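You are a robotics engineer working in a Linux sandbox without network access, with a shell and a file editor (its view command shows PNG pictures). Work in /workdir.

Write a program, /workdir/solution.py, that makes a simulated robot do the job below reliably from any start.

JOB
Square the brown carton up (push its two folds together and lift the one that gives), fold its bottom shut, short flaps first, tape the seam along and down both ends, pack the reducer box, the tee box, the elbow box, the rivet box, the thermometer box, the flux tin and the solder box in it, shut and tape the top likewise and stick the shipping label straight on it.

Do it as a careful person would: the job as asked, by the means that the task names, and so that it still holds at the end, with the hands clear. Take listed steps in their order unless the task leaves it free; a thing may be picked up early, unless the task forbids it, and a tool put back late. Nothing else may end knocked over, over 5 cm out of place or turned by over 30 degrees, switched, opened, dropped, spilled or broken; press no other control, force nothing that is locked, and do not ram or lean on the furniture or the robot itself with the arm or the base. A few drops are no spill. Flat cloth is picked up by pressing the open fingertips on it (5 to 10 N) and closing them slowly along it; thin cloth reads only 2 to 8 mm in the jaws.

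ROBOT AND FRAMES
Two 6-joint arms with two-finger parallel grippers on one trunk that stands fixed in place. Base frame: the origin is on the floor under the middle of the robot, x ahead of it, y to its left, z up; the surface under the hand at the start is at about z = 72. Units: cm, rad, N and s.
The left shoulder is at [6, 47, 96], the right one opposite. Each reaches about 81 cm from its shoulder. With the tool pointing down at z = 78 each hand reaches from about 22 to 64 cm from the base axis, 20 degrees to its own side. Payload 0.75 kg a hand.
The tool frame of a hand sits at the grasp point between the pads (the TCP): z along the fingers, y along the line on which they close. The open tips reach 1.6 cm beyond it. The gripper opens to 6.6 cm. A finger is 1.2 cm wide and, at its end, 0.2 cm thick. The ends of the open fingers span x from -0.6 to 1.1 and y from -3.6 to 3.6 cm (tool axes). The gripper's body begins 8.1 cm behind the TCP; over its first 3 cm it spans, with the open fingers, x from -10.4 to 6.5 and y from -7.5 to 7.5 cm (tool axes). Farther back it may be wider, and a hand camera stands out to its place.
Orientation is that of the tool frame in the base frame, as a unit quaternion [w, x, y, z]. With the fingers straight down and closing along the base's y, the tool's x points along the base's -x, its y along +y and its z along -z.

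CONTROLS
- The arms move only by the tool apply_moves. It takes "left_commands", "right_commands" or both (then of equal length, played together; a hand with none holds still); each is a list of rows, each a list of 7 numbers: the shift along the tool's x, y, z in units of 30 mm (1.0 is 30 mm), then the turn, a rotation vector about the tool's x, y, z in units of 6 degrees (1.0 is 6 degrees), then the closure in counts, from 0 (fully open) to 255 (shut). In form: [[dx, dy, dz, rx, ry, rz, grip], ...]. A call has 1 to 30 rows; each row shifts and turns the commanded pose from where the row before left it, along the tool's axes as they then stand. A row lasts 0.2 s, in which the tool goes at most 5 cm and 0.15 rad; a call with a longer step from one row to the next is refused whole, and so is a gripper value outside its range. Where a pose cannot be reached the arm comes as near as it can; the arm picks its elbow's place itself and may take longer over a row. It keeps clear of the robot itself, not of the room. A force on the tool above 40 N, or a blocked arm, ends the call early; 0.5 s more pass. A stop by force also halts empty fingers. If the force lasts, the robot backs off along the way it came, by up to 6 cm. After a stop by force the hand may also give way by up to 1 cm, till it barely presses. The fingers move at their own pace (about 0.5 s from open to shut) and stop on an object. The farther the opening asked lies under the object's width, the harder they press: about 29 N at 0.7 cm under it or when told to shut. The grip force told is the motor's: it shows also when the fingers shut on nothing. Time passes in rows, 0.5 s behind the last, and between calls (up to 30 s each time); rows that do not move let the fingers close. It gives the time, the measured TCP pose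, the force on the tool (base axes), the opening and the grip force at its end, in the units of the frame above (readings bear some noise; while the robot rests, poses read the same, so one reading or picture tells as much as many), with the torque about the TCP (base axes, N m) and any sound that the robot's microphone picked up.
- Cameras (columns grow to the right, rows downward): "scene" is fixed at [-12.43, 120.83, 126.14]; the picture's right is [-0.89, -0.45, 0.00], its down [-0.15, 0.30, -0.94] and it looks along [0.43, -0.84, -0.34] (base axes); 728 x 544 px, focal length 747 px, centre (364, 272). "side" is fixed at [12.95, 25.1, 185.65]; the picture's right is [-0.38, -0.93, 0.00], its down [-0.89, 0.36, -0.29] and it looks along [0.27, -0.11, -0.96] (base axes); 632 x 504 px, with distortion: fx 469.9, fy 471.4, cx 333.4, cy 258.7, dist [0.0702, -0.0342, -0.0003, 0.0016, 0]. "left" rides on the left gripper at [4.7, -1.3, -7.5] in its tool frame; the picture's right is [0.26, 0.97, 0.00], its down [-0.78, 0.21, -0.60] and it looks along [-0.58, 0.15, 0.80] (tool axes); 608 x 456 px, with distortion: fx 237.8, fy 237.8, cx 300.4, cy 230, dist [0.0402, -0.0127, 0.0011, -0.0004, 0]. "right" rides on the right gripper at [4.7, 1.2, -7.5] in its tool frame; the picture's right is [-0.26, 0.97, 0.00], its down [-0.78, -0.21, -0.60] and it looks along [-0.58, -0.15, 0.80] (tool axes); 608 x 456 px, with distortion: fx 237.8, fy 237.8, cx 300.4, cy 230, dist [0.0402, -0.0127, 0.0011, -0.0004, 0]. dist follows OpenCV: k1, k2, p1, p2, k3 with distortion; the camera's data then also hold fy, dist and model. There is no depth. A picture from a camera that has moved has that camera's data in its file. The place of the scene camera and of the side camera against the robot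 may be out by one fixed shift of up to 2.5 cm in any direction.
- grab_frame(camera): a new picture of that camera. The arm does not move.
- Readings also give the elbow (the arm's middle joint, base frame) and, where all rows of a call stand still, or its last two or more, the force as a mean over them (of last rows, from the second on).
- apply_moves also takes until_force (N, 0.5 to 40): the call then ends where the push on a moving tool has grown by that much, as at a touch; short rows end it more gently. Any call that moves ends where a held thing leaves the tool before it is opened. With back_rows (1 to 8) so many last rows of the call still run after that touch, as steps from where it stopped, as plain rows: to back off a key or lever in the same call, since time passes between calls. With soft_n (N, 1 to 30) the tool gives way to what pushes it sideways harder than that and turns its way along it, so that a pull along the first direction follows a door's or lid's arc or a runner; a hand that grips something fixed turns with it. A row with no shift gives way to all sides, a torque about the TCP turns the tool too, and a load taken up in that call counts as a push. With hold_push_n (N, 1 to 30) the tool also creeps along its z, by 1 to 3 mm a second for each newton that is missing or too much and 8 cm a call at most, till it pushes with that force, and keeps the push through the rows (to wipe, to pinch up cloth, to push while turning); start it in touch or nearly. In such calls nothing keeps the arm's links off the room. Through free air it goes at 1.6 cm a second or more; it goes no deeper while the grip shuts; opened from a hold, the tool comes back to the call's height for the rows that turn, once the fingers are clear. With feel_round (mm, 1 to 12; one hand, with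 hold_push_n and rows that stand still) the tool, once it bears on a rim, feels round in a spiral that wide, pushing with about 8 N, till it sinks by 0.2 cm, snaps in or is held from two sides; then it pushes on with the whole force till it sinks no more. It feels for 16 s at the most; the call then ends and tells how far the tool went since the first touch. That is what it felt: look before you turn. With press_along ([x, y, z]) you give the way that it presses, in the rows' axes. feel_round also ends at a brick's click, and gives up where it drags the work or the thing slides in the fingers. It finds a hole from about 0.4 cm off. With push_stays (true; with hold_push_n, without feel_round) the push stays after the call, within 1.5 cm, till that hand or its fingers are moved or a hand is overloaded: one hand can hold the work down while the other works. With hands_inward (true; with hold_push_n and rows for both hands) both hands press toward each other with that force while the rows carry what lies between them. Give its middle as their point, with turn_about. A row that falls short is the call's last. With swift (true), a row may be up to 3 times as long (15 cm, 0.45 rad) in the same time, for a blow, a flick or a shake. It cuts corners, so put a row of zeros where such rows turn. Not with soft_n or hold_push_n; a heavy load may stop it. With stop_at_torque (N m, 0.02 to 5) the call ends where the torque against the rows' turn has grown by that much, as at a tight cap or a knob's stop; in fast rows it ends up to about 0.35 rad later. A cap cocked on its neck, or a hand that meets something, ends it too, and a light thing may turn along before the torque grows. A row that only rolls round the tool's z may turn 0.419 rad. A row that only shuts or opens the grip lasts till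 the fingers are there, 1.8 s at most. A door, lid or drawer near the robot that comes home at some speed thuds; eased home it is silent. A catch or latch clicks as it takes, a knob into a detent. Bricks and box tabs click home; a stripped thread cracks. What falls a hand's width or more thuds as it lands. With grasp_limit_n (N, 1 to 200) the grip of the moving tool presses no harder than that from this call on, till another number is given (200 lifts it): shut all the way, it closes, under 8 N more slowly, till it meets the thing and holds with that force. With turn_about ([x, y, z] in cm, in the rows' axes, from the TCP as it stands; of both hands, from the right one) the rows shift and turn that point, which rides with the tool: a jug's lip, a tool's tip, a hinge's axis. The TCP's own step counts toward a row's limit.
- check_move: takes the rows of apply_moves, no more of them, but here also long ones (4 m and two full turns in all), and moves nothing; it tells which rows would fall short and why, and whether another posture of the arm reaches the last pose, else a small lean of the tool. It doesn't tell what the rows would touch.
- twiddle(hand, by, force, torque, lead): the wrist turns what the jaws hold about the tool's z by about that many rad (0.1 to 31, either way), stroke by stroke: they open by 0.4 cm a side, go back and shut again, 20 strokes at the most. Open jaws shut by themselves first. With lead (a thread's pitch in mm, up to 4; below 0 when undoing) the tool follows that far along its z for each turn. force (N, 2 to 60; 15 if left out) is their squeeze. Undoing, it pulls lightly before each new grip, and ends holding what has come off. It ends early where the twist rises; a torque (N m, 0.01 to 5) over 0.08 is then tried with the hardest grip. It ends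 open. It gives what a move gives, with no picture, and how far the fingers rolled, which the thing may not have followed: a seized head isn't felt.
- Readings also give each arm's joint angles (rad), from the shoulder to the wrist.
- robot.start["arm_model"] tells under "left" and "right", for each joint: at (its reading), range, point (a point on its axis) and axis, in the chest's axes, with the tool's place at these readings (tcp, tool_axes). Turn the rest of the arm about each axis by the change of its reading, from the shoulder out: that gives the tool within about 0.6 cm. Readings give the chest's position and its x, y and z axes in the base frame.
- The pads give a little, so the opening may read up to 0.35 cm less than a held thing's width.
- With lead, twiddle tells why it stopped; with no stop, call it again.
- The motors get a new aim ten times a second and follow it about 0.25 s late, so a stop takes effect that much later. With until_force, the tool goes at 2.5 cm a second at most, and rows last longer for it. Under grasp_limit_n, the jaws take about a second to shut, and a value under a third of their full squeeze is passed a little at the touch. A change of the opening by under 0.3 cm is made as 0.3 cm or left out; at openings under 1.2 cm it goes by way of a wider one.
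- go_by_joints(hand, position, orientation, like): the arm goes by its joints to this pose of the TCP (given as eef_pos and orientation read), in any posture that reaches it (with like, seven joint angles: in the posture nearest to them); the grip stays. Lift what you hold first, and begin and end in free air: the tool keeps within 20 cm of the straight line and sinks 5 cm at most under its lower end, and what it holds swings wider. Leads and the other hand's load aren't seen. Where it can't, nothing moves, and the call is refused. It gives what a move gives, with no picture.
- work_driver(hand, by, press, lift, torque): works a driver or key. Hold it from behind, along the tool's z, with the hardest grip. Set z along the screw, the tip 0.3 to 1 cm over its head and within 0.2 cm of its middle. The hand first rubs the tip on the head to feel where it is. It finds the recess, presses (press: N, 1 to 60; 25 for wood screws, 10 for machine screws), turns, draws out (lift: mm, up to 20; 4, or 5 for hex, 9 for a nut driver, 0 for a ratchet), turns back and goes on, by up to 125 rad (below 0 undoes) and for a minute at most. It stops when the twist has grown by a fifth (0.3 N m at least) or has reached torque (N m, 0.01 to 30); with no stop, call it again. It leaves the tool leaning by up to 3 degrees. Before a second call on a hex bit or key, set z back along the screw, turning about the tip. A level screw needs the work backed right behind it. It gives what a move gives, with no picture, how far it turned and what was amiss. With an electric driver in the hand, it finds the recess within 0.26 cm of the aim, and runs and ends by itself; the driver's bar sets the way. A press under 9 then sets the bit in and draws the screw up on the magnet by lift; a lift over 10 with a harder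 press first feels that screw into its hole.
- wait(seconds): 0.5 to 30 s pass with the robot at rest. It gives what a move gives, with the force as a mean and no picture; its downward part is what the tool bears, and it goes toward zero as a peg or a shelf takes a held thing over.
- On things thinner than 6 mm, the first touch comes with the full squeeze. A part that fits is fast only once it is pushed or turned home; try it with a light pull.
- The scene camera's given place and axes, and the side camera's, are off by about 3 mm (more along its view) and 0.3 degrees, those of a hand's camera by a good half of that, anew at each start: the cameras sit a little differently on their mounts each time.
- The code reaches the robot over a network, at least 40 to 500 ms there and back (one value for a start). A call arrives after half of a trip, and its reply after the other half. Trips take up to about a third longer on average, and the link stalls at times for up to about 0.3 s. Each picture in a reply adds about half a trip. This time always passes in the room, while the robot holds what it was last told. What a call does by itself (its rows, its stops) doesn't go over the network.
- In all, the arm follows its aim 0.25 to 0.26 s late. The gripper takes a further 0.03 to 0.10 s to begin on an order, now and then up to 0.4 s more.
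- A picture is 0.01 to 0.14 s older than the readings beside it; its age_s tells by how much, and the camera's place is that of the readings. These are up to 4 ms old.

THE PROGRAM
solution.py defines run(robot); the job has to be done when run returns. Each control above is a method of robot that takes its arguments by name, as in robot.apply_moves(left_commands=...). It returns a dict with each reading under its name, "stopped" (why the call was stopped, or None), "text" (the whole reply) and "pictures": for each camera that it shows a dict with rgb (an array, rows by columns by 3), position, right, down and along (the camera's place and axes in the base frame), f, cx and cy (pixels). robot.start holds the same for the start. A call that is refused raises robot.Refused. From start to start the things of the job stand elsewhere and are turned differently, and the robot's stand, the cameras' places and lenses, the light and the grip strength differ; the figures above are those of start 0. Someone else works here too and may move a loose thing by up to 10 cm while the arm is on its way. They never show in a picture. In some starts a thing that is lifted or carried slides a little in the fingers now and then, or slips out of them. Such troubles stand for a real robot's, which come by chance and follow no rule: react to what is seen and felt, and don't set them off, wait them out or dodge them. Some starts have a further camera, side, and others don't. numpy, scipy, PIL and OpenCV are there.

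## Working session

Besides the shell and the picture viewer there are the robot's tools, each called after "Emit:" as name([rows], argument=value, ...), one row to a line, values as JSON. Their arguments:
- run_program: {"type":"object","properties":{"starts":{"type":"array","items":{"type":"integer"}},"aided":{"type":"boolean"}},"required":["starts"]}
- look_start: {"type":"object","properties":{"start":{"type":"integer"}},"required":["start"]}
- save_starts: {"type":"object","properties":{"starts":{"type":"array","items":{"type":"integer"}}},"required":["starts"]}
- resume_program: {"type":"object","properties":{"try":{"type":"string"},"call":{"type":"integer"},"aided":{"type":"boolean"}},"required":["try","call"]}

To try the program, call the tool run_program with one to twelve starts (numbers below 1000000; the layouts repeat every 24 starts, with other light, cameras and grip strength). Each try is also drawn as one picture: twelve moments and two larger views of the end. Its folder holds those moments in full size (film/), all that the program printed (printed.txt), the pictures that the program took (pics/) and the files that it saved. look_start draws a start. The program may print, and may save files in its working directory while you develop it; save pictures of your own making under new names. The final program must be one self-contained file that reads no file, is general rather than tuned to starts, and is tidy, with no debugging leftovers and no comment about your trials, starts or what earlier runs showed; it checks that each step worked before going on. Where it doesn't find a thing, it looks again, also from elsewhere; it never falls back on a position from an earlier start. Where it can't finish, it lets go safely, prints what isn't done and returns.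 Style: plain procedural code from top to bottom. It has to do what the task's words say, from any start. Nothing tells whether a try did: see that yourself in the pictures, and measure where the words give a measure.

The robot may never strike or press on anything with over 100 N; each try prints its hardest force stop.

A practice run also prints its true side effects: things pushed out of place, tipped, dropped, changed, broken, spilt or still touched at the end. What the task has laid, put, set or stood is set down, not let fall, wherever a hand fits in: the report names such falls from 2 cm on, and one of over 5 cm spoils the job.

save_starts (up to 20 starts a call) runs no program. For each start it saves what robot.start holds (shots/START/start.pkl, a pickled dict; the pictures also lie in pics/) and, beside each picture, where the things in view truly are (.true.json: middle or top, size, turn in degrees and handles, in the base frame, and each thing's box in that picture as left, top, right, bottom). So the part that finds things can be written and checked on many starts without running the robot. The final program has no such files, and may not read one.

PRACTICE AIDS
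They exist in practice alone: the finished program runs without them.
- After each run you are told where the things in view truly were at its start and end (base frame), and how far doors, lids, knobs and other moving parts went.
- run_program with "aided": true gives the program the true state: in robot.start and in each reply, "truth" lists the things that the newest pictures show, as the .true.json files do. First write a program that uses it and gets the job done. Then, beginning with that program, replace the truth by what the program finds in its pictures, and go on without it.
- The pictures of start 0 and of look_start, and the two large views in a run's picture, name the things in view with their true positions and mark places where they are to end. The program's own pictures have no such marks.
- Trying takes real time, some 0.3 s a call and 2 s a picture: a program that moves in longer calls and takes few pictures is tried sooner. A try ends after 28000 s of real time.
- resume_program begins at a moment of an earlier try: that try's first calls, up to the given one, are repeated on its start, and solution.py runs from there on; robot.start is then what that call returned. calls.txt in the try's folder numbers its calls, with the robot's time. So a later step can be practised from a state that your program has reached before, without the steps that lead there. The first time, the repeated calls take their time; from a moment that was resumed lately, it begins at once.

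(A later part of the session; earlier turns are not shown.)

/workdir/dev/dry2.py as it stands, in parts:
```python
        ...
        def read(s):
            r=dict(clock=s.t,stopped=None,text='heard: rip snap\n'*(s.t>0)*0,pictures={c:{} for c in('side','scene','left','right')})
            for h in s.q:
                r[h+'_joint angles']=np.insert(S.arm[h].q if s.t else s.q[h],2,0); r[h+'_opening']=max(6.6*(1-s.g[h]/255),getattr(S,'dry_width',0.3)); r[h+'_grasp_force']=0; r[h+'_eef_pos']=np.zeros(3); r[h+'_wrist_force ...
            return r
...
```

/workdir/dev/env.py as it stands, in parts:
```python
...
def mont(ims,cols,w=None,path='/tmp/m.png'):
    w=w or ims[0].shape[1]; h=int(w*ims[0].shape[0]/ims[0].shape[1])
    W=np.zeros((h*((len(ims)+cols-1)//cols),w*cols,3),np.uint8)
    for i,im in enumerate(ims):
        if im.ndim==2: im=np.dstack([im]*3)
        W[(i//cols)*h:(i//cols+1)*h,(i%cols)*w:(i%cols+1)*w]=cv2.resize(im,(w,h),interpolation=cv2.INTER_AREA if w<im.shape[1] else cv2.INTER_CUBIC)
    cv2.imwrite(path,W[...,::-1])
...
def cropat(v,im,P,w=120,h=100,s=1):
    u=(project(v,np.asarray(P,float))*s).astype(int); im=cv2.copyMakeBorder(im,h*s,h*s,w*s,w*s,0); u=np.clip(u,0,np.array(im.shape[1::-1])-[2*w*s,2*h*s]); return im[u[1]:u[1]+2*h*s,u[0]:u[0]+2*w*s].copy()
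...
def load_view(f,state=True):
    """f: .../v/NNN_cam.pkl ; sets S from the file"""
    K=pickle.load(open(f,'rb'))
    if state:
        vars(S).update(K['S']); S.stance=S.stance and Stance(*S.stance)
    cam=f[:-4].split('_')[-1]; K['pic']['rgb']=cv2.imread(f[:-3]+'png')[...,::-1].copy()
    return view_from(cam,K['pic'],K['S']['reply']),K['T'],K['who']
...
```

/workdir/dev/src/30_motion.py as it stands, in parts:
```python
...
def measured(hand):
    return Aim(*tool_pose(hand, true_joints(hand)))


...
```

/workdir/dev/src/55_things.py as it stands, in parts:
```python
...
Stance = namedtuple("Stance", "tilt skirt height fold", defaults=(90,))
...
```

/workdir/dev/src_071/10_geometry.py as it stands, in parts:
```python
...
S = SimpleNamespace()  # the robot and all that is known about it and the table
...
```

Emit:
run_program(starts=[16,2,5,11], aided=true)

```text
start 16: the program ran to its end; ended at 707 s after 382 calls; force stops 0; side effects: none; picture: runs/072_start16/film.png
truly, at the start (base frame, cm): brown carton middle [42.2, 13.8, 72.2], turned -87.0 degrees; reducer box middle [55.7, 44.0, 75.2], turned -88.0 degrees; brown carton inside top [37.7, 13.6, 80.8], turned -87.0 degrees; tee box middle [55.8, 33.6, 74.8], turned -93.0 degrees; elbow box middle [47.9, 43.9, 74.6], turned -89.0 degrees; rivet box middle [48.0, 33.5, 74.5], turned -86.0 degrees; thermometer box middle [40.1, 43.8, 74.7], turned -92.0 degrees; flux tin middle [40.2, 33.4, 74.6], turned -90.0 degrees; solder box middle [32.3, 43.8, 75.0], turned -87.0 degrees; shipping label middle [52.8, -39.1, 80.7], turned -95.0 degrees; brown carton back bottom flap middle [33.8, -3.7, 73.2], turned to 0.0 degrees (shut 90.0, open 0.0); brown carton front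 bottom flap middle [32.8, 13.3, 72.2], turned to 0.0 degrees (shut 90.0, open 0.0); brown carton back wall middle [43.1, -3.1, 73.2], turned to 178.0 degrees (shut 90.0, open 0.0); order board middle [44.0, 38.7, 72.6], turned -90.0 degrees; brown carton left bottom flap middle [33.0, 16.8, 72.9], turned to 0.0 degrees (shut 90.0, open 0.0); brown carton left wall middle [42.0, 17.3, 72.9], turned to 2.0 degrees (shut 90.0, open 0.0)
truly, at the end (base frame, cm): brown carton middle [66.8, 3.1, 86.2], turned -34.0 degrees; reducer box middle [55.7, 44.0, 75.2], turned -88.0 degrees; brown carton inside top [71.8, 10.4, 90.4], turned -34.0 degrees; tee box middle [55.8, 33.6, 74.8], turned -93.0 degrees; elbow box middle [47.9, 43.9, 74.6], turned -89.0 degrees; rivet box middle [48.0, 33.5, 74.5], turned -86.0 degrees; thermometer box middle [40.1, 43.8, 74.7], turned -92.0 degrees; flux tin middle [40.2, 33.4, 74.6], turned -90.0 degrees; solder box middle [32.3, 43.8, 75.0], turned -87.0 degrees; shipping label middle [52.8, -39.1, 80.7], turned -95.0 degrees; order board middle [44.0, 38.7, 72.6], turned -90.0 degrees; tape board middle [46.5, -31.5, 72.6], turned -95.0 degrees; label feeder middle [55.4, -39.3, 76.9], turned -95.0 degrees; brown carton left wall middle [61.9, 17.0, 85.9], turned to 87.7 degrees (shut 90.0, open 0.0)
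truly, parts that move: brown carton back bottom flap turns from 90 (shut) to 0 (open) degrees: 0 at the start, -2.2 to 90.3 on the way, 90.2 at the end; brown carton front bottom flap turns from 90 (shut) to 0 (open) degrees: 0 at the start, -1.5 to 90.3 on the way, 90 at the end; brown carton back wall turns from 90 (shut) to 0 (open) degrees: 178 at the start, 88.3 to 178 on the way, 92.3 at the end; brown carton left bottom flap turns from 90 (shut) to 0 (open) degrees: 0 at the start, 0 to 106.1 on the way, 89.9 at the end; brown carton left wall turns from 90 (shut) to 0 (open) degrees: 2 at the start, 2 to 91.7 on the way, 87.7 at the end; brown carton left top flap turns from 90 (shut) to 0 (open) degrees: 0 at the start, -0.7 to 0 on the way, -0.5 at the end; brown carton front top flap turns from 90 (shut) to 0 (open) degrees: 0 at the start, -0.9 to 1.5 on the way, 0.8 at the end; brown carton right bottom flap turns from 90 (shut) to 0 (open) degrees: -0 at the start, -0 to 109 on the way, 89.9 at the end
Trying to fold the short bottom flaps and the far one: the far flap does not stay over the short ones
Trying to fold the short bottom flaps and the far one: the far flap does not stay over the short ones
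Trying to tape the bottom seam: the tape does not lie all along the seam and down both ends
Trying to tape the bottom seam: the carton is not where it should be
Trying to tape the bottom seam: the carton is not where it should be
Trying to tape the bottom seam: the carton is not where it should be
Not done: tape the bottom seam; tip the carton onto its side; stand it on its bottom; spread the top flaps; pack the reducer box; pack the tee box; pack the elbow box; pack the rivet box; pack the thermometer box; pack the flux tin; pack the solder box; fold the short top flaps and the far one; fold the near top flap; tape the top seam; stick the label on

start 2: the program ran to its end; ended at 557 s after 302 calls; force stops 0; side effects: none; picture: runs/072_start2/film.png
truly, at the start (base frame, cm): brown carton middle [49.9, 16.2, 72.2], turned -95.0 degrees; reducer box middle [34.9, 38.4, 75.2], turned 94.0 degrees; brown carton inside top [45.5, 16.5, 80.8], turned -95.0 degrees; tee box middle [34.5, 48.7, 74.8], turned 89.0 degrees; elbow box middle [42.7, 38.6, 74.6], turned 93.0 degrees; rivet box middle [42.3, 49.0, 74.5], turned 96.0 degrees; thermometer box middle [50.5, 38.9, 74.7], turned 90.0 degrees; flux tin middle [50.1, 49.3, 74.6], turned 92.0 degrees; solder box middle [58.3, 39.2, 75.0], turned 95.0 degrees; shipping label middle [61.6, -34.2, 80.7], turned -91.0 degrees; brown carton back bottom flap middle [39.2, 0.0, 73.2], turned to 0.0 degrees (shut 90.0, open 0.0); brown carton back wall middle [48.6, -0.8, 73.2], turned to 178.0 degrees (shut 90.0, open 0.0); brown carton front bottom flap middle [40.6, 16.9, 72.2], turned to 0.0 degrees (shut 90.0, open 0.0); brown carton left bottom flap middle [41.3, 20.4, 72.9], turned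 to 0.0 degrees (shut 90.0, open 0.0); order board middle [46.4, 44.0, 72.6], turned 92.0 degrees; brown carton left wall middle [50.2, 19.7, 72.9], turned to 2.0 degrees (shut 90.0, open 0.0)
truly, at the end (base frame, cm): brown carton middle [32.9, -3.1, 85.6], turned -28.0 degrees; reducer box middle [34.9, 38.4, 75.2], turned 94.0 degrees; brown carton inside top [37.0, 4.5, 90.1], turned -28.0 degrees; tee box middle [34.5, 48.8, 74.8], turned 89.0 degrees; elbow box middle [42.7, 38.7, 74.6], turned 93.0 degrees; rivet box middle [42.3, 49.0, 74.5], turned 96.0 degrees; thermometer box middle [50.5, 38.9, 74.7], turned 90.0 degrees; flux tin middle [50.1, 49.3, 74.6], turned 92.0 degrees; solder box middle [58.3, 39.2, 75.0], turned 95.0 degrees; shipping label middle [61.6, -34.2, 80.7], turned -91.0 degrees; order board middle [46.4, 44.0, 72.6], turned 92.0 degrees; brown carton left bottom flap middle [30.3, 8.0, 90.3], turned to 89.9 degrees (shut 90.0, open 0.0); brown carton left wall middle [26.5, 10.2, 85.6], turned to 87.8 degrees (shut 90.0, open 0.0); brown carton back wall middle [41.7, 11.9, 85.6], turned to 92.2 degrees (shut 90.0, open 0.0); brown carton back bottom flap middle [39.6, 8.1, 90.7], turned to 90.2 degrees (shut 90.0, open 0.0); brown carton left top flap middle [26.6, 10.1, 76.7], turned to 1.1 degrees (shut 90.0, open 0.0)
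truly, parts that move: brown carton back bottom flap turns from 90 (shut) to 0 (open) degrees: 0 at the start, -6.9 to 90.3 on the way, 90.2 at the end; brown carton back wall turns from 90 (shut) to 0 (open) degrees: 178 at the start, 83.5 to 178 on the way, 92.2 at the end; brown carton front bottom flap turns from 90 (shut) to 0 (open) degrees: 0 at the start, -1.5 to 90.3 on the way, 90.2 at the end; brown carton left bottom flap turns from 90 (shut) to 0 (open) degrees: 0 at the start, 0 to 107.3 on the way, 89.9 at the end; brown carton left wall turns from 90 (shut) to 0 (open) degrees: 2 at the start, 2 to 96.5 on the way, 87.8 at the end; brown carton left top flap turns from 90 (shut) to 0 (open) degrees: 0 at the start, -1.2 to 1.1 on the way, 1.1 at the end; brown carton right bottom flap turns from 90 (shut) to 0 (open) degrees: -0 at the start, -0 to 107.4 on the way, 89.9 at the end; brown carton right wall turns from 90 (shut) to 0 (open) degrees: 2 at the start, 2 to 96.5 on the way, 87.8 at the end
Trying to square the carton up: a finger has slipped off the carton's fold
Trying to tape the bottom seam: the tape does not lie all along the seam and down both ends
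Trying to tape the bottom seam: the tape gun is not to be seen
Trying to tape the bottom seam: the tape gun is not to be seen
Trying to tape the bottom seam: the tape gun is not to be seen
Not done: tape the bottom seam; tip the carton onto its side; stand it on its bottom; spread the top flaps; pack the reducer box; pack the tee box; pack the elbow box; pack the rivet box; pack the thermometer box; pack the flux tin; pack the solder box; fold the short top flaps and the far one; fold the near top flap; tape the top seam; stick the label on

start 5: the program ran to its end; ended at 541 s after 317 calls; force stops 2, the hardest at 40 N; side effects: order gun is still touched; picture: runs/072_start5/film.png
truly, at the start (base frame, cm): brown carton middle [33.0, 3.1, 72.2], turned -74.0 degrees; reducer box middle [39.8, 50.7, 75.2], turned 8.0 degrees; brown carton inside top [28.8, 1.8, 80.8], turned -74.0 degrees; tee box middle [50.1, 51.7, 74.8], turned 3.0 degrees; elbow box middle [40.5, 42.9, 74.6], turned 7.0 degrees; rivet box middle [50.9, 43.9, 74.5], turned 10.0 degrees; thermometer box middle [41.3, 35.2, 74.7], turned 4.0 degrees; flux tin middle [51.6, 36.2, 74.6], turned 6.0 degrees; solder box middle [42.0, 27.4, 75.0], turned 9.0 degrees; shipping label middle [49.2, -49.0, 80.7], turned -88.0 degrees; brown carton left wall middle [32.0, 6.5, 72.9], turned to 2.0 degrees (shut 90.0, open 0.0); brown carton left bottom flap middle [23.4, 3.9, 72.9], turned to 0.0 degrees (shut 90.0, open 0.0); brown carton front bottom flap middle [24.0, 0.5, 72.2], turned to 0.0 degrees (shut 90.0, open 0.0); brown carton left top flap middle [40.7, 9.0, 72.9], turned to 0.0 degrees (shut 90.0, open 0.0); brown carton front top flap middle [42.0,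 5.8, 72.2], turned to 0.0 degrees (shut 90.0, open 0.0); brown carton back wall middle [37.8, -13.2, 73.2], turned to 178.0 degrees (shut 90.0, open 0.0)
truly, at the end (base frame, cm): brown carton middle [27.2, 7.9, 85.6], turned -90.0 degrees; reducer box middle [39.8, 50.7, 75.2], turned 8.0 degrees; tee box middle [50.1, 51.7, 74.8], turned 3.0 degrees; elbow box middle [40.5, 42.9, 74.6], turned 7.0 degrees; rivet box middle [50.9, 43.9, 74.5], turned 10.0 degrees; thermometer box middle [41.2, 35.1, 74.7], turned 4.0 degrees; flux tin middle [51.6, 36.2, 74.6], turned 6.0 degrees; solder box middle [42.1, 27.4, 75.0], turned 8.0 degrees; shipping label middle [49.2, -49.0, 80.7], turned -88.0 degrees; red tape gun middle [56.1, 4.5, 97.3], turned -136.0 degrees; brown carton back bottom flap middle [41.1, 7.3, 93.3], turned to 52.7 degrees (shut 90.0, open 0.0); brown carton back wall middle [44.6, 7.3, 85.6], turned to 92.3 degrees (shut 90.0, open 0.0); brown carton right bottom flap middle [36.1, -0.3, 90.4], turned to 88.9 degrees (shut 90.0, open 0.0); brown carton left bottom flap middle [35.7, 15.5, 90.4], turned to 88.9 degrees (shut 90.0, open 0.0); brown carton front bottom flap middle [30.6, 7.9, 93.4], turned to 51.8 degrees (shut 90.0, open 0.0); brown carton right wall middle [35.9, -4.6, 85.6], turned to 87.7 degrees (shut 90.0, open 0.0)
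truly, parts that move: brown carton left wall turns from 90 (shut) to 0 (open) degrees: 2 at the start, 2 to 94 on the way, 87.7 at the end; brown carton left bottom flap turns from 90 (shut) to 0 (open) degrees: 0 at the start, 0 to 111.2 on the way, 88.9 at the end; brown carton front bottom flap turns from 90 (shut) to 0 (open) degrees: 0 at the start, -1.4 to 90.3 on the way, 51.8 at the end; brown carton left top flap turns from 90 (shut) to 0 (open) degrees: 0 at the start, -0.5 to 0.9 on the way, 0.9 at the end; brown carton front top flap turns from 90 (shut) to 0 (open) degrees: 0 at the start, 0 to 0.8 on the way, 0.8 at the end; brown carton back wall turns from 90 (shut) to 0 (open) degrees: 178 at the start, 90.1 to 178 on the way, 92.3 at the end; brown carton back bottom flap turns from 90 (shut) to 0 (open) degrees: 0 at the start, -2.1 to 90.3 on the way, 52.7 at the end; brown carton back top flap turns from 90 (shut) to 0 (open) degrees: 0 at the start, -0.2 to 0 on the way, -0.2 at the end
Trying to tape the bottom seam: the carton is not where it should be
Trying to tape the bottom seam: the carton is not where it should be
Trying to tape the bottom seam: the carton has moved
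Not done: tape the bottom seam; tip the carton onto its side; stand it on its bottom; spread the top flaps; pack the reducer box; pack the tee box; pack the elbow box; pack the rivet box; pack the thermometer box; pack the flux tin; pack the solder box; fold the short top flaps and the far one; fold the near top flap; tape the top seam; stick the label on

start 11: the program ran to its end; ended at 740 s after 432 calls; force stops 0; side effects: none; picture: runs/072_start11/film.png
truly, at the start (base frame, cm): brown carton middle [45.8, 3.1, 72.2], turned -96.0 degrees; reducer box middle [64.0, 32.9, 75.2], turned -103.0 degrees; brown carton inside top [41.4, 3.6, 80.8], turned -96.0 degrees; tee box middle [61.4, 22.8, 74.8], turned -108.0 degrees; elbow box middle [56.5, 34.9, 74.6], turned -104.0 degrees; rivet box middle [53.8, 24.8, 74.5], turned -101.0 degrees; thermometer box middle [48.9, 36.8, 74.7], turned -107.0 degrees; flux tin middle [46.3, 26.8, 74.6], turned -105.0 degrees; solder box middle [41.4, 38.8, 75.0], turned -102.0 degrees; shipping label middle [50.8, -47.9, 80.7], turned -89.0 degrees; brown carton back bottom flap middle [34.8, -12.8, 73.2], turned to 0.0 degrees (shut 90.0, open 0.0); brown carton front bottom flap middle [36.5, 4.1, 72.2], turned to 0.0 degrees (shut 90.0, open 0.0); brown carton left bottom flap middle [37.2, 7.5, 72.9], turned to 0.0 degrees (shut 90.0, open 0.0); brown carton back wall middle [44.1, -13.8, 73.2], turned to 178.0 degrees (shut 90.0, open 0.0); brown carton right bottom flap middle [34.8, -16.4, 72.5], turned to -0.0 degrees (shut 90.0, open 0.0); brown carton left wall middle [46.2, 6.6, 72.9], turned to 2.0 degrees (shut 90.0, open 0.0)
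truly, at the end (base frame, cm): brown carton middle [28.7, -0.2, 85.6], turned -24.0 degrees; reducer box middle [64.1, 33.0, 75.2], turned -102.0 degrees; brown carton inside top [32.3, 7.7, 90.1], turned -24.0 degrees; tee box middle [61.5, 23.0, 74.8], turned -108.0 degrees; elbow box middle [56.5, 35.0, 74.6], turned -103.0 degrees; rivet box middle [53.9, 24.9, 74.5], turned -100.0 degrees; thermometer box middle [49.0, 36.9, 74.7], turned -106.0 degrees; flux tin middle [46.4, 26.9, 74.6], turned -104.0 degrees; solder box middle [41.4, 38.9, 75.0], turned -101.0 degrees; shipping label middle [50.8, -47.9, 80.7], turned -89.0 degrees; brown carton back wall middle [36.1, 15.5, 85.6], turned to 90.9 degrees (shut 90.0, open 0.0); brown carton back bottom flap middle [34.3, 11.5, 91.0], turned to 86.7 degrees (shut 90.0, open 0.0); brown carton left bottom flap middle [25.2, 10.8, 90.3], turned to 89.7 degrees (shut 90.0, open 0.0); tape board middle [43.6, -41.1, 72.6], turned -89.0 degrees; red tape gun middle [44.9, -30.6, 76.1], turned 6.0 degrees; brown carton left wall middle [21.3, 12.6, 85.6], turned to 89.1 degrees (shut 90.0, open 0.0)
truly, parts that move: brown carton back bottom flap turns from 90 (shut) to 0 (open) degrees: 0 at the start, -4.8 to 90.3 on the way, 86.7 at the end; brown carton front bottom flap turns from 90 (shut) to 0 (open) degrees: 0 at the start, -1.4 to 90.3 on the way, 88.4 at the end; brown carton left bottom flap turns from 90 (shut) to 0 (open) degrees: 0 at the start, 0 to 105.8 on the way, 89.7 at the end; brown carton back wall turns from 90 (shut) to 0 (open) degrees: 178 at the start, 89.5 to 178 on the way, 90.9 at the end; brown carton right bottom flap turns from 90 (shut) to 0 (open) degrees: -0 at the start, -0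 to 105.3 on the way, 89.6 at the end; brown carton left wall turns from 90 (shut) to 0 (open) degrees: 2 at the start, 2 to 90.5 on the way, 89.1 at the end; brown carton right wall turns from 90 (shut) to 0 (open) degrees: 2 at the start, 2 to 90.5 on the way, 89.1 at the end; brown carton back top flap turns from 90 (shut) to 0 (open) degrees: 0 at the start, -0.3 to 0 on the way, -0.2 at the end
Trying to square the carton up: a finger has slipped off the carton's fold
Trying to fold the short bottom flaps and the far one: the far flap does not stay over the short ones
Trying to fold the short bottom flaps and the far one: the far flap does not stay over the short ones
Trying to tape the bottom seam: stopped in row 6 (right hand): the arm was blocked; the commanded pose is now the measured one
Trying to tape the bottom seam: the tape does not run off the roll
Trying to tape the bottom seam: the tape gun is not to be seen
Trying to tape the bottom seam: the tape gun is not to be seen
Not done: tape the bottom seam; tip the carton onto its side; stand it on its bottom; spread the top flaps; pack the reducer box; pack the tee box; pack the elbow box; pack the rivet box; pack the thermometer box; pack the flux tin; pack the solder box; fold the short top flaps and the far one; fold the near top flap; tape the top seam; stick the label on
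```

```bash
cd /workdir; for s in 16 2 5 11; do echo == $s; sed -n '/CHECKPOINT 1/,/CHECKPOINT 2/p' runs/072_start$s/log.txt | grep "EXP\|overshoot\|felt\|TROUBLE\|truth\|TUBE\|squaring\|lock" | sed 's/(array([^)]*), [0-9.]*)//' | cut -c1-150; done
```

```text
== 16
squaring [42.4 5.3 -87.3] [3 3.6 4.3] best [45 4.8 -90 ] 2.38
squaring [45.3 4.7 -89 ] [3.2 3.1 3.2] best [40 5.2 -86 ] 2.66
felt {'left': -0.04555773998509949, 'right': -0.15307700772353883}
EXP 23 0 2.0/1.20 2.0/1.20 2.0/1.20 2.0/1.60 2.0/1.80 rest 2.0 free 0.3
EXP skip 31 0 0.1
EXP 17 0 2.0/1.10 2.0/1.10 2.0/1.20 2.0/1.40 2.9/1.60 rest 2.0 free 0.5
EXP 31 -90 2.0/1.10 2.0/1.20 2.0/1.20 2.9/1.60 3.3/1.70 rest 2.0 free 0.2
EXP 24 -90 2.0/1.10 2.0/1.10 2.0/1.20 2.0/1.50 2.9/1.60 rest 2.0 free 0.4
EXP 23 0 2.0/1.10 2.0/1.10 2.0/1.20 2.2/1.50 3.1/1.70 rest 2.0 free 0.3
overshoot (2, 12, 0) 1.0
overshoot (22, 18, 3) 0.5
[109] truth  left wall=18
overshoot (50, 7, 4) -0.5
[111] truth  left wall=49
overshoot (90, 3, 12) -0.2
[121 191] lock_square:1390 l p[45.8 16.6 102.9] d[-0.3 -0 -0.4] a0 F[0 -1 -3] o4.00
[122 196] lock_square:1390 l p[36.1 33.4 88.1] d[0.1 -0.1 -0.3] a1 F[1 0 3] o4.00
[123 197] lock_square:1390 l p[36 23.5 82 ] d[-0.1 0.1 -0.4] a0 F[-3 -0 2] o0.00
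[124] SEEN lock_square:1391 [46 7.4 89.8] [0 0 0 0] 0.80 moved [0 1 0.4] err [-0.1 -0.1 -0.2] z 80.85 left wall=92
[125 202] lock_square:1394 l p[41.7 15.2 82.1] d[-0.7 -0.1 -0.3] a1 F[-13 5 6] o0.00
[126] SEEN lock_square:1395 [46 7.4 89.8] [100 0 0 0] 0.72 moved [0 0 0] err [-0.1 -0.1 -0.2] z 80.85 left b=106 left wall=92
lock angle 104
[127 206] lock_square:1401 l p[36 26.5 82.3] d[-0.2 0.1 -0.2] a0 F[-2 -1 3] o0.00
TUBE 88 [46.1 6.4 89.4] [0.37, 0.41, 0.44, 0.74]  left b=54 left wall=86
== 2
squaring [49.7 7.7 -94.7] [10.6 11.6 12.6] best [39 7.7 -90 ] 1.08
squaring [40 7.7 -89 ] [1.1 2.2 7.6] best [40 7.7 -90 ] 1.06
felt {'left': -0.0728788822493982, 'right': -0.33191643420056494}
EXP skip 23 0 0.1
EXP skip 31 0 -1.2
EXP 17 0 2.0/1.10 2.0/1.10 2.0/1.10 2.0/1.30 2.1/1.40 rest 2.0 free 0.8
EXP skip 31 -90 -0.7
EXP 24 -90 2.0/1.20 2.0/1.20 2.0/1.20 2.0/1.60 2.0/1.20 rest 2.0 free 0.6
EXP skip 23 0 0.1
overshoot (2, 12, 0) 3.3
TROUBLE square the carton up a finger has slipped off the carton's fold
[66] truth  left wall=2
TUBE 2 [38.4 20.5 90.6] [0.67, 0.64, 0.48, 0.46]  left wall=2
squaring [38.5 12 -89.4] [28.4 34.5 28.8] best [40 7.5 -90 ] 1.15
squaring [40.2 6.8 -91.2] [4.6 4.9 11.1] best [39 7.8 -90 ] 1.08
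squaring [38.9 8.3 -89.2] [4.3 3.9 6.6] best [39 7.8 -86 ] 1.25
squaring [38.9 8.1 -86.4] [2.3 3.1 7.7] best [40 7.6 -90 ] 1.08
squaring [40 7.7 -89.7] [1.1 1.6 7.4] best [40 7.7 -89.7] 1.07
felt {'left': 0.025515505411135564, 'right': -0.1315742066334309}
overshoot (2, 12, 0) -0.0
overshoot (22, 18, 3) -0.3
[110] truth  left wall=19
overshoot (50, 7, 4) -0.6
[112] truth  left wall=53
overshoot (90, 3, 12) -0.1
[122 242] lock_square:1390 l p[40.4 19.6 103 ] d[0 -0.1 -0.2] a1 F[1 -1 -3] o4.00
[123 246] lock_square:1390 l p[30.7 36.7 88.2] d[0.2 -0.2 -0.2] a1 F[2 -1 2] o4.00
[124 248] lock_square:1390 l p[30.4 26.8 82.2] d[-0.1 -0 -0.2] a0 F[-2 1 3] o0.00
[125] SEEN lock_square:1391 [40 10.8 88.1] [0 0 0 0] 0.62 moved [0 1.2 0.4] err [0.4 0.6 0.1] z 80.8 left wall=96
[126 252] lock_square:1394 l p[35.4 18.8 81.8] d[-1.1 -0 -0.7] a2 F[-16 7 3] o0.00
[127] SEEN lock_square:1395 [42.1 9.6 79.5] [100 0 0 0] 0.61 moved [2.1 -1.2 -8.6] err [0.5 0.2 -0.5] z 80.85 back b=-7 left b=69 left wall=95
lock angle 67
[128 256] lock_square:1394 l p[39 17.9 81.6] d[-0.9 -0.1 -0.8] a2 F[-12 4 4] o0.00
[129] SEEN lock_square:1395 [43.1 8.6 74.9] [100 0 0 0] 0.66 moved [1 -1 -4.6] err [0.5 -0.2 -0.1] z 80.85 left b=90 left wall=92
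lock angle 84
[130 259] lock_square:1394 l p[41 17.1 81.8] d[-0.6 0 -0.6] a1 F[-12 6 5] o0.00
[131] SEEN lock_square:1395 [43.2 8.5 73.9] [100 0 0 0] 0.68 moved [0.1 -0.1 -1 ] err [0.4 -0.2 -0.1] z 80.85 left b=107 left wall=92
lock angle 102
[132 263] lock_square:1401 l p[38.8 29.2 82.2] d[-0.2 -0.1 -0.2] a1 F[-4 0 3] o0.00
TUBE 88 [42.7 8.5 75.3] [0.49, 0.4, 0.35, 0.63]  left b=65 left wall=87
== 5
squaring [35.6 -5.2 -74 ] [5.3 6.3 8.2] best [41 -4.7 -90 ] -0.08
squaring [41 -5.5 -88.5] [0.2 0.2 3.4] best [41 -4.5 -90 ] -0.08
felt {'left': 0.3, 'right': -0.37655648456863844}
EXP 23 0 2.0/1.00 2.0/1.10 2.0/1.10 2.0/1.60 2.0/1.60 rest 2.0 free 3.6
EXP 31 0 2.0/1.10 2.0/1.10 2.0/1.10 2.0/1.50 2.0/1.60 rest 2.0 free 2.8
EXP 17 0 2.0/1.10 2.0/1.10 2.0/1.10 2.8/1.50 2.7/1.50 rest 2.0 free 4.1
EXP 31 -90 2.0/1.00 2.0/1.10 2.0/1.10 4.2/1.80 4.2/1.80 rest 2.0 free 1.3
EXP 24 -90 2.0/1.10 2.0/1.10 2.0/1.10 2.0/1.40 2.3/1.50 rest 2.0 free 1.9
EXP 23 0 2.0/1.10 2.0/1.10 2.0/1.10 3.3/1.60 4.1/1.80 rest 2.0 free 3.6
overshoot (2, 12, 0) 0.8
overshoot (22, 18, 3) 0.4
[124] truth  left wall=18
overshoot (50, 7, 4) -0.9
[126] truth  left wall=46
overshoot (90, 3, 12) -1.2
[136 198] lock_square:1390 l p[42.4 5 103 ] d[-0.1 -0.3 -0.3] a1 F[-0 -1 -4] o4.00
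[137 202] lock_square:1390 l p[32.7 22.3 88.3] d[0.2 -0.2 -0.1] a1 F[1 -1 2] o4.00
[138 204] lock_square:1390 l p[32 12.6 82.1] d[-0.6 0.2 -0.3] a1 F[-3 1 2] o0.00
[139] SEEN lock_square:1391 [42.2 -4.2 88.5] [0 0 0 0] 0.79 moved [0.1 0.6 0.4] err [0 -1 -0.5] z 80.85 left wall=85
[140 208] lock_square:1394 l p[38.3 3.4 82.1] d[-0.4 -0.3 -0.3] a1 F[-11 5 5] o0.00
[141] SEEN lock_square:1395 [43.1 -4.7 87.5] [100 0 0 0] 0.82 moved [0.9 -0.5 -1 ] err [0.1 -0.6 -0.5] z 80.85 left b=107 left wall=88
lock angle 96
[142 211] lock_square:1394 l p[39.1 2.8 81.9] d[-0.6 -0.5 -0.5] a1 F[-12 6 4] o0.00
[143] SEEN lock_square:1395 [43.3 -4.8 85.9] [100 0 0 0] 0.82 moved [0.2 -0.1 -1.6] err [0.1 -0.7 -0.1] z 80.85 left b=108 left wall=88
lock angle 99
[144 214] lock_square:1394 l p[39.5 2.8 81.9] d[-0.7 -0.6 -0.5] a1 F[-12 4 4] o0.00
[145] SEEN lock_square:1395 [43.4 -4.8 84.9] [100 0 0 0] 0.79 moved [0.1 0 -1 ] err [0 -0.6 -0.1] z 80.85 left b=111 left wall=88
lock angle 100
[146 218] lock_square:1401 l p[35.9 14.8 82.5] d[0.6 -0.1 0.1] a1 F[-4 1 4] o0.00
TUBE 88 [43.3 -4.5 84.5] [0.37, 0.34, 0.41, 0.81]  left b=63 left wall=87
== 11
squaring [45.2 -5 -95.7] [2.9 3.3 3.9] best [41 -3.5 -90 ] -0.08
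squaring [41.2 -3.8 -90.2] [-0.1 -0.1 0.3] best [41 -3.8 -90 ] -0.08
felt {'left': -0.09002208295721914, 'right': -0.18857056206634581}
EXP 23 0 2.0/1.20 2.0/1.20 2.0/1.20 3.2/1.80 3.6/1.90 rest 2.0 free 2.9
EXP 31 0 2.0/1.10 2.0/1.20 2.0/1.20 3.9/1.80 4.3/1.90 rest 2.0 free 2.3
EXP 17 0 2.0/1.20 2.0/1.20 2.0/1.20 3.0/1.70 3.4/1.80 rest 2.0 free 3.3
EXP 31 -90 2.0/1.20 2.0/1.20 2.0/1.20 3.6/1.80 3.6/1.90 rest 2.0 free 2.4
EXP 24 -90 2.0/1.20 2.0/1.20 2.0/1.20 2.0/1.20 2.0/1.20 rest 2.0 free 3.1
EXP 23 0 2.0/1.20 2.0/1.20 2.0/1.20 2.0/1.70 2.0/1.20 rest 2.0 free 2.9
overshoot (2, 12, 0) 4.5
TROUBLE square the carton up a finger has slipped off the carton's fold
[123] truth  left wall=2
TUBE 18 [41.8 10.2 76.4] [0.81, 0.87, 0.78, 0.59] (None, 77.0)
squaring [39.8 2 -103.6] [8.4 8.8 14.3] best [41 -3.5 -90 ] -0.08
TUBE 2 [40.8 4.4 90.8] [0.73, 0.71, 0.61, 0.49]  left wall=2
squaring [40.9 -4.1 -89.2] [-0 0 0.4] best [41 -3.6 -90 ] -0.08
felt {'left': -0.05778208704644783, 'right': -0.23987309871998264}
overshoot (2, 12, 0) 0.6
overshoot (22, 18, 3) 0.4
[146] truth  left wall=20
overshoot (50, 7, 4) -0.5
[148] truth  left wall=51
overshoot (90, 3, 12) -0.4
[158 251] lock_square:1390 l p[40.7 8.2 103 ] d[0.1 -0.1 -0.2] a0 F[2 -1 -4] o4.00
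[159 255] lock_square:1390 l p[30.6 25.2 87.7] d[0 -0 -0.7] a1 F[4 -1 -5] o4.00
[160 256] lock_square:1390 l p[30.6 15.5 82 ] d[0 0.2 -0.4] a0 F[-3 2 3] o0.00
[161] SEEN lock_square:1391 [41.2 -1.3 89.2] [0 0 0 0] 0.93 moved [0.9 0.5 0.4] err [0.5 0.2 0.2] z 80.85 left wall=90
[162 261] lock_square:1394 l p[36.8 6.3 82 ] d[-0.9 -0.3 -0.4] a1 F[-10 5 5] o0.00
[163] SEEN lock_square:1395 [41.5 -1.4 88.2] [100 0 0 0] 0.84 moved [0.2 -0.1 -1 ] err [0.6 0.2 0.2] z 80.85 left b=106 left wall=90
lock angle 98
[164 264] lock_square:1394 l p[37.1 6.1 81.9] d[-1 -0.4 -0.5] a2 F[-12 4 5] o0.00
[165] SEEN lock_square:1395 [41.6 -1.5 87.6] [100 0 0 0] 0.82 moved [0.1 -0.1 -0.6] err [0.5 0.1 0.6] z 80.85 left b=105 left wall=90
lock angle 98
[166 267] lock_square:1394 l p[37.3 6.1 81.9] d[-1 -0.3 -0.5] a2 F[-10 4 4] o0.00
[167] SEEN lock_square:1395 [41.7 -1.5 87 ] [100 0 0 0] 0.80 moved [0.1 0 -0.6] err [0.5 0.1 0 ] z 80.85 left b=105 left wall=90
lock angle 98
[168 271] lock_square:1401 l p[33 17.7 82.3] d[0.1 -0.1 -0.1] a1 F[-2 1 3] o0.00
TUBE 88 [41.8 -1.8 86.6] [0.44, 0.47, 0.45, 0.76]  left b=60 left wall=87
```

```bash
cd /workdir; for s in 16 11; do echo == $s; sed -n '/CHECKPOINT 3/,/CHECKPOINT 4/p' runs/072_start$s/log.txt | grep "fold_far\|TROUBLE\|truth\|SEEN" | cut -c1-170 | head -24; done;  for s in 2 5; do echo == $s; sed -n '/CHECKPOINT 3/,/CHECKPOINT 4/p' runs/072_start$s/log.txt | grep "TROUBLE\|truth\|SEEN" | cut -c1-170 ; done
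```

```text
== 16
[146] SEEN fold_short_flaps:1551 [38.7 -1.4 89.4] [52 0 0 0] 0.38 moved [-0.4 0.1 1 ] err [0.2 -0.2 -2.6] z 85.6 left b=54 left wall=87
[151] SEEN fold_short_flaps:1565 [38.4 -1.5 90.4] [90 56 0 0] 0.44 moved [-0.4 -0.1 1 ] err [-0.1 -0.1 -1.6] z 85.6 left b=93 left wall=88 right b=55
[152 260] fold_far_flap:1572 r p[46.8 -9 96 ] d[0.1 -0.1 -0.1] a0 F[-7 -6 -2] o3.97
[153 262] fold_far_flap:1575 r p[46.7 -8.7 92.5] d[0 0.2 0.5] a0 F[2 1 12] o2.59
[154 263] fold_far_flap:1576 r p[47.2 -8.8 92.5] d[0.1 0.1 0.5] a0 F[-8 -7 8] o0.29
[155 266] fold_far_flap:1578 r p[45.9 -8.3 92 ] d[-0.1 0.6 0.4] a1 F[-1 1 8] o0.32
[156 268] fold_far_flap:1581 l p[36.8 8.7 102.1] d[-0.1 -0.2 -0.2] a0 F[-0 -0 -3] o6.59
[157 271] fold_far_flap:1582 l p[42.2 6.8 101.3] d[-0.2 -0.1 0.1] a0 F[1 0 2] o0.00
[158 274] fold_far_flap:1583 l p[42 6.9 96.9] d[-0 -0.1 0.1] a0 F[-2 3 11] o0.00
[160] truth (array([38.9, -1.4, 85.6]), 91.0) back b=52 left b=87 left wall=89 right b=89
[161 276] fold_far_flap:1585 r p[45.6 -8.6 92 ] d[-0.1 0.2 0.1] a0 F[4 5 -3] o1.34
[162 280] fold_far_flap:1588 r p[41.9 -20.9 102.7] d[-0.2 -0 -0.1] a1 F[2 -1 -4] o4.02
[163] truth (array([38.5, -1.3, 85.6]), 90.0) back b=55 left b=86 left wall=88 right b=89
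[164 282] fold_far_flap:1590 l p[41.2 7.2 93.1] d[1 0.3 1.1] a2 F[2 2 15] o0.00
[165 285] fold_far_flap:1592 l p[42.5 6.9 101 ] d[-0.1 -0.1 -0.4] a1 F[0 -1 -4] o0.00
[166 286] fold_far_flap:1593 l p[42.8 14.8 105.3] d[0.2 -0.1 -0.1] a0 F[5 -3 -0] o0.00
[167] SEEN fold_first_flaps:1603 [33.5 -2 96.9] [85 85 32 0] 0.59 moved [-4.9 -0.5 6.5] err [-0.1 0 -1.1] z 85.6 back b=32 left b=82 left wall=88 right b=89
TROUBLE fold the short bottom flaps and the far one the far flap does not stay over the short ones
[169] truth (array([33.6, -2 , 85.6]), 98.0) back b=32 left b=82 left wall=88 right b=89
[174] SEEN fold_first_flaps:1599 [33.5 -2.1 96.5] [80 92 32 0] 0.64 moved [0 -0.1 -0.4] err [-0.1 -0.1 -1.5] z 85.6 left wall=88 right b=89
[177] SEEN fold_short_flaps:1551 [33.5 -2 96.9] [80 92 32 0] 0.50 moved [0 0.1 0.4] err [-0.1 0 -1.1] z 85.6 back b=32 left b=82 left wall=88 right b=89
[182] SEEN fold_short_flaps:1565 [34 -3.4 97.5] [90 86 32 0] 0.47 moved [0.5 -1.4 0.6] err [-0.3 0.1 -0.5] z 85.6 back b=32 left b=96 left wall=88 right b=88
[183 321] fold_far_flap:1572 r p[42.7 -9.5 96 ] d[-0.5 0.2 -0.2] a0 F[-8 -7 -1] o3.98
[184 322] fold_far_flap:1574 r p[43 -9.4 96 ] d[-0.2 0.2 -0.2] a1 F[-8 -7 -1] o3.98
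== 11
[187] SEEN fold_short_flaps:1551 [38.3 -0.9 89.4] [60 0 0 0] 0.73 moved [0.1 0 -0.8] err [0.1 0.3 -2.6] z 85.6 left b=60 left wall=87
[192] SEEN fold_short_flaps:1565 [37.9 -0.5 90.4] [90 54 0 0] 0.66 moved [-0.4 0.4 1 ] err [-0.4 0.2 -1.6] z 85.6 left b=93 left wall=88 right b=53
[193 322] fold_far_flap:1572 r p[46.1 -8.1 95.9] d[-0.1 -0.2 -0.2] a0 F[-8 -6 -2] o3.96
[194 323] fold_far_flap:1574 r p[46.3 -8 96.1] d[0.1 -0.1 -0.1] a0 F[-9 -7 -3] o3.96
[195 325] fold_far_flap:1575 r p[46.4 -7.6 92.2] d[0.1 0.3 0.3] a0 F[4 2 14] o2.59
[196 326] fold_far_flap:1576 r p[46.8 -7.7 92.3] d[0.1 0.1 0.3] a0 F[-7 -6 6] o0.32
[197 330] fold_far_flap:1578 r p[45.5 -7.5 91.6] d[-0 0.4 0 ] a1 F[0 1 7] o0.32
[198 331] fold_far_flap:1581 l p[36.5 9.9 101.9] d[0.1 0 -0.4] a1 F[0 -1 -3] o6.61
[199 334] fold_far_flap:1582 l p[41.9 8 101 ] d[-0 0 -0.1] a0 F[-0 -0 3] o0.00
[200 336] fold_far_flap:1583 l p[41.7 8.1 96.8] d[0.2 0.1 0 ] a0 F[0 1 9] o0.00
[202] truth (array([38.1, -0.8, 85.6]), 91.0) back b=52 left b=86 left wall=88 right b=94
[203 338] fold_far_flap:1585 r p[45.3 -7.7 92.1] d[0.1 0.2 0.1] a1 F[2 1 -1] o1.33
[204 342] fold_far_flap:1588 r p[41.7 -19.7 102.8] d[0.1 0.2 -0 ] a0 F[-1 0 -4] o3.96
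[205] truth (array([37.8, -0.8, 85.6]), 91.0) back b=55 left b=86 left wall=88 right b=89
[206 345] fold_far_flap:1590 l p[40.7 8.3 93.1] d[1 0.3 1.1] a2 F[1 2 15] o0.00
[207 347] fold_far_flap:1592 l p[42.2 8 101.1] d[0 -0 -0.3] a0 F[1 -1 -4] o0.00
[208 349] fold_far_flap:1593 l p[42.4 16.1 105.2] d[0.2 0.1 -0.2] a0 F[5 -3 -1] o0.00
[209] SEEN fold_first_flaps:1603 [33.3 -1 97.9] [85 85 34 0] 0.70 moved [-4.6 -0.5 7.5] err [0.4 0.3 -0.1] z 85.6 back b=31 left b=82 left wall=88 right b=89
TROUBLE fold the short bottom flaps and the far one the far flap does not stay over the short ones
[211] truth (array([32.9, -1.4, 85.6]), 98.0) back b=31 left b=82 left wall=88 right b=89
[216] SEEN fold_first_flaps:1599 [33.3 -1 97.9] [90 90 34 0] 0.72 moved [0 0 0] err [0.4 0.3 -0.1] z 85.6 left wall=88 right b=89
[219] SEEN fold_short_flaps:1551 [33.3 -1.1 97.9] [90 90 34 0] 0.71 moved [0 -0.1 0 ] err [0.4 0.2 -0.1] z 85.6 back b=31 left b=82 left wall=88 right b=89
[224] SEEN fold_short_flaps:1565 [33.8 -2.5 97.9] [90 90 34 0] 0.62 moved [0.5 -1.4 0 ] err [0.3 0.2 -0.1] z 85.6 back b=31 left b=95 left wall=88 right b=89
[225 381] fold_far_flap:1572 r p[42.9 -8.7 96 ] d[-0.2 -0.1 -0.2] a0 F[-8 -5 -2] o4.00
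== 2
[151] SEEN fold_short_flaps:1551 [38.9 1.4 90 ] [62 0 0 0] 0.59 moved [-0.1 0 0 ] err [0.5 -0.3 -1 ] z 85.6 left b=62 left wall=87
[156] SEEN fold_short_flaps:1565 [38.8 1.2 90.8] [90 54 0 0] 0.58 moved [-0.1 -0.1 0.8] err [0.4 -0.2 -1.2] z 85.6 left b=90 left wall=88 right b=54
[166] truth (array([38.4, 1.3, 85.6]), 91.0) back b=50 left b=86 left wall=89 right b=94
[169] truth (array([38.1, 1.3, 85.7]), 91.0) back b=50 left b=86 left wall=88 right b=89
[173] SEEN fold_first_flaps:1603 [36.7 1.6 91.8] [85 85 42 0] 0.66 moved [-2.1 0.4 1 ] err [0.2 -0.2 -1.2] z 85.45 back b=40 left b=84 left wall=88 right b=89
== 5
[165] SEEN fold_short_flaps:1551 [39.1 -1.1 87.3] [66 0 0 0] 0.73 moved [0 0 0] err [0.3 -0.1 -0.7] z 85.6 left b=63 left wall=87
[170] SEEN fold_short_flaps:1565 [39.1 -1.1 86.5] [90 52 0 0] 0.66 moved [0 0 -0.8] err [0.3 -0.1 -1.5] z 85.6 left b=98 left wall=88 right b=53
[181] truth (array([39.6, -1.1, 85.6]), 88.0) back b=52 left b=87 left wall=89 right b=93
[184] truth (array([39 , -0.8, 85.6]), 88.0) back b=54 left b=86 left wall=88 right b=94
[188] SEEN fold_first_flaps:1603 [38.5 -1 87.3] [85 85 46 0] 0.67 moved [-0.6 0.1 0.8] err [0.3 -0.2 -0.7] z 85.6 back b=44 left b=84 left wall=88 right b=89
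```

```bash
cd /workdir/dev; cat > /tmp/t3.py <<'E'
exec(open('/workdir/dev/env.py').read())
ims=[]
for r,n,c in (('072_start16',160,'scene'),('072_start11',202,'scene'),('072_start2',166,'scene'),('072_start5',181,'scene'),('072_start16',163,'side'),('072_start11',205,'side')):
    K=pickle.load(open(f'/workdir/runs/{r}/v/{n:03d}_{c}.pkl','rb')); vars(S).update(K['S']); S.stance=Stance(*S.stance); S.errors.setdefault('scene',np.zeros(6))
    v,T,who=load_view(f'/workdir/runs/{r}/v/{n:03d}_{c}.pkl',False)
    im=cv2.resize(v.picture['rgb'],None,fx=4,fy=4,interpolation=cv2.INTER_CUBIC)
    ims.append(cropat(v,im,measured('left').p,75,62,4))
mont(ims,3,600)
E
python3 /tmp/t3.py
```

```text
(no output)
```

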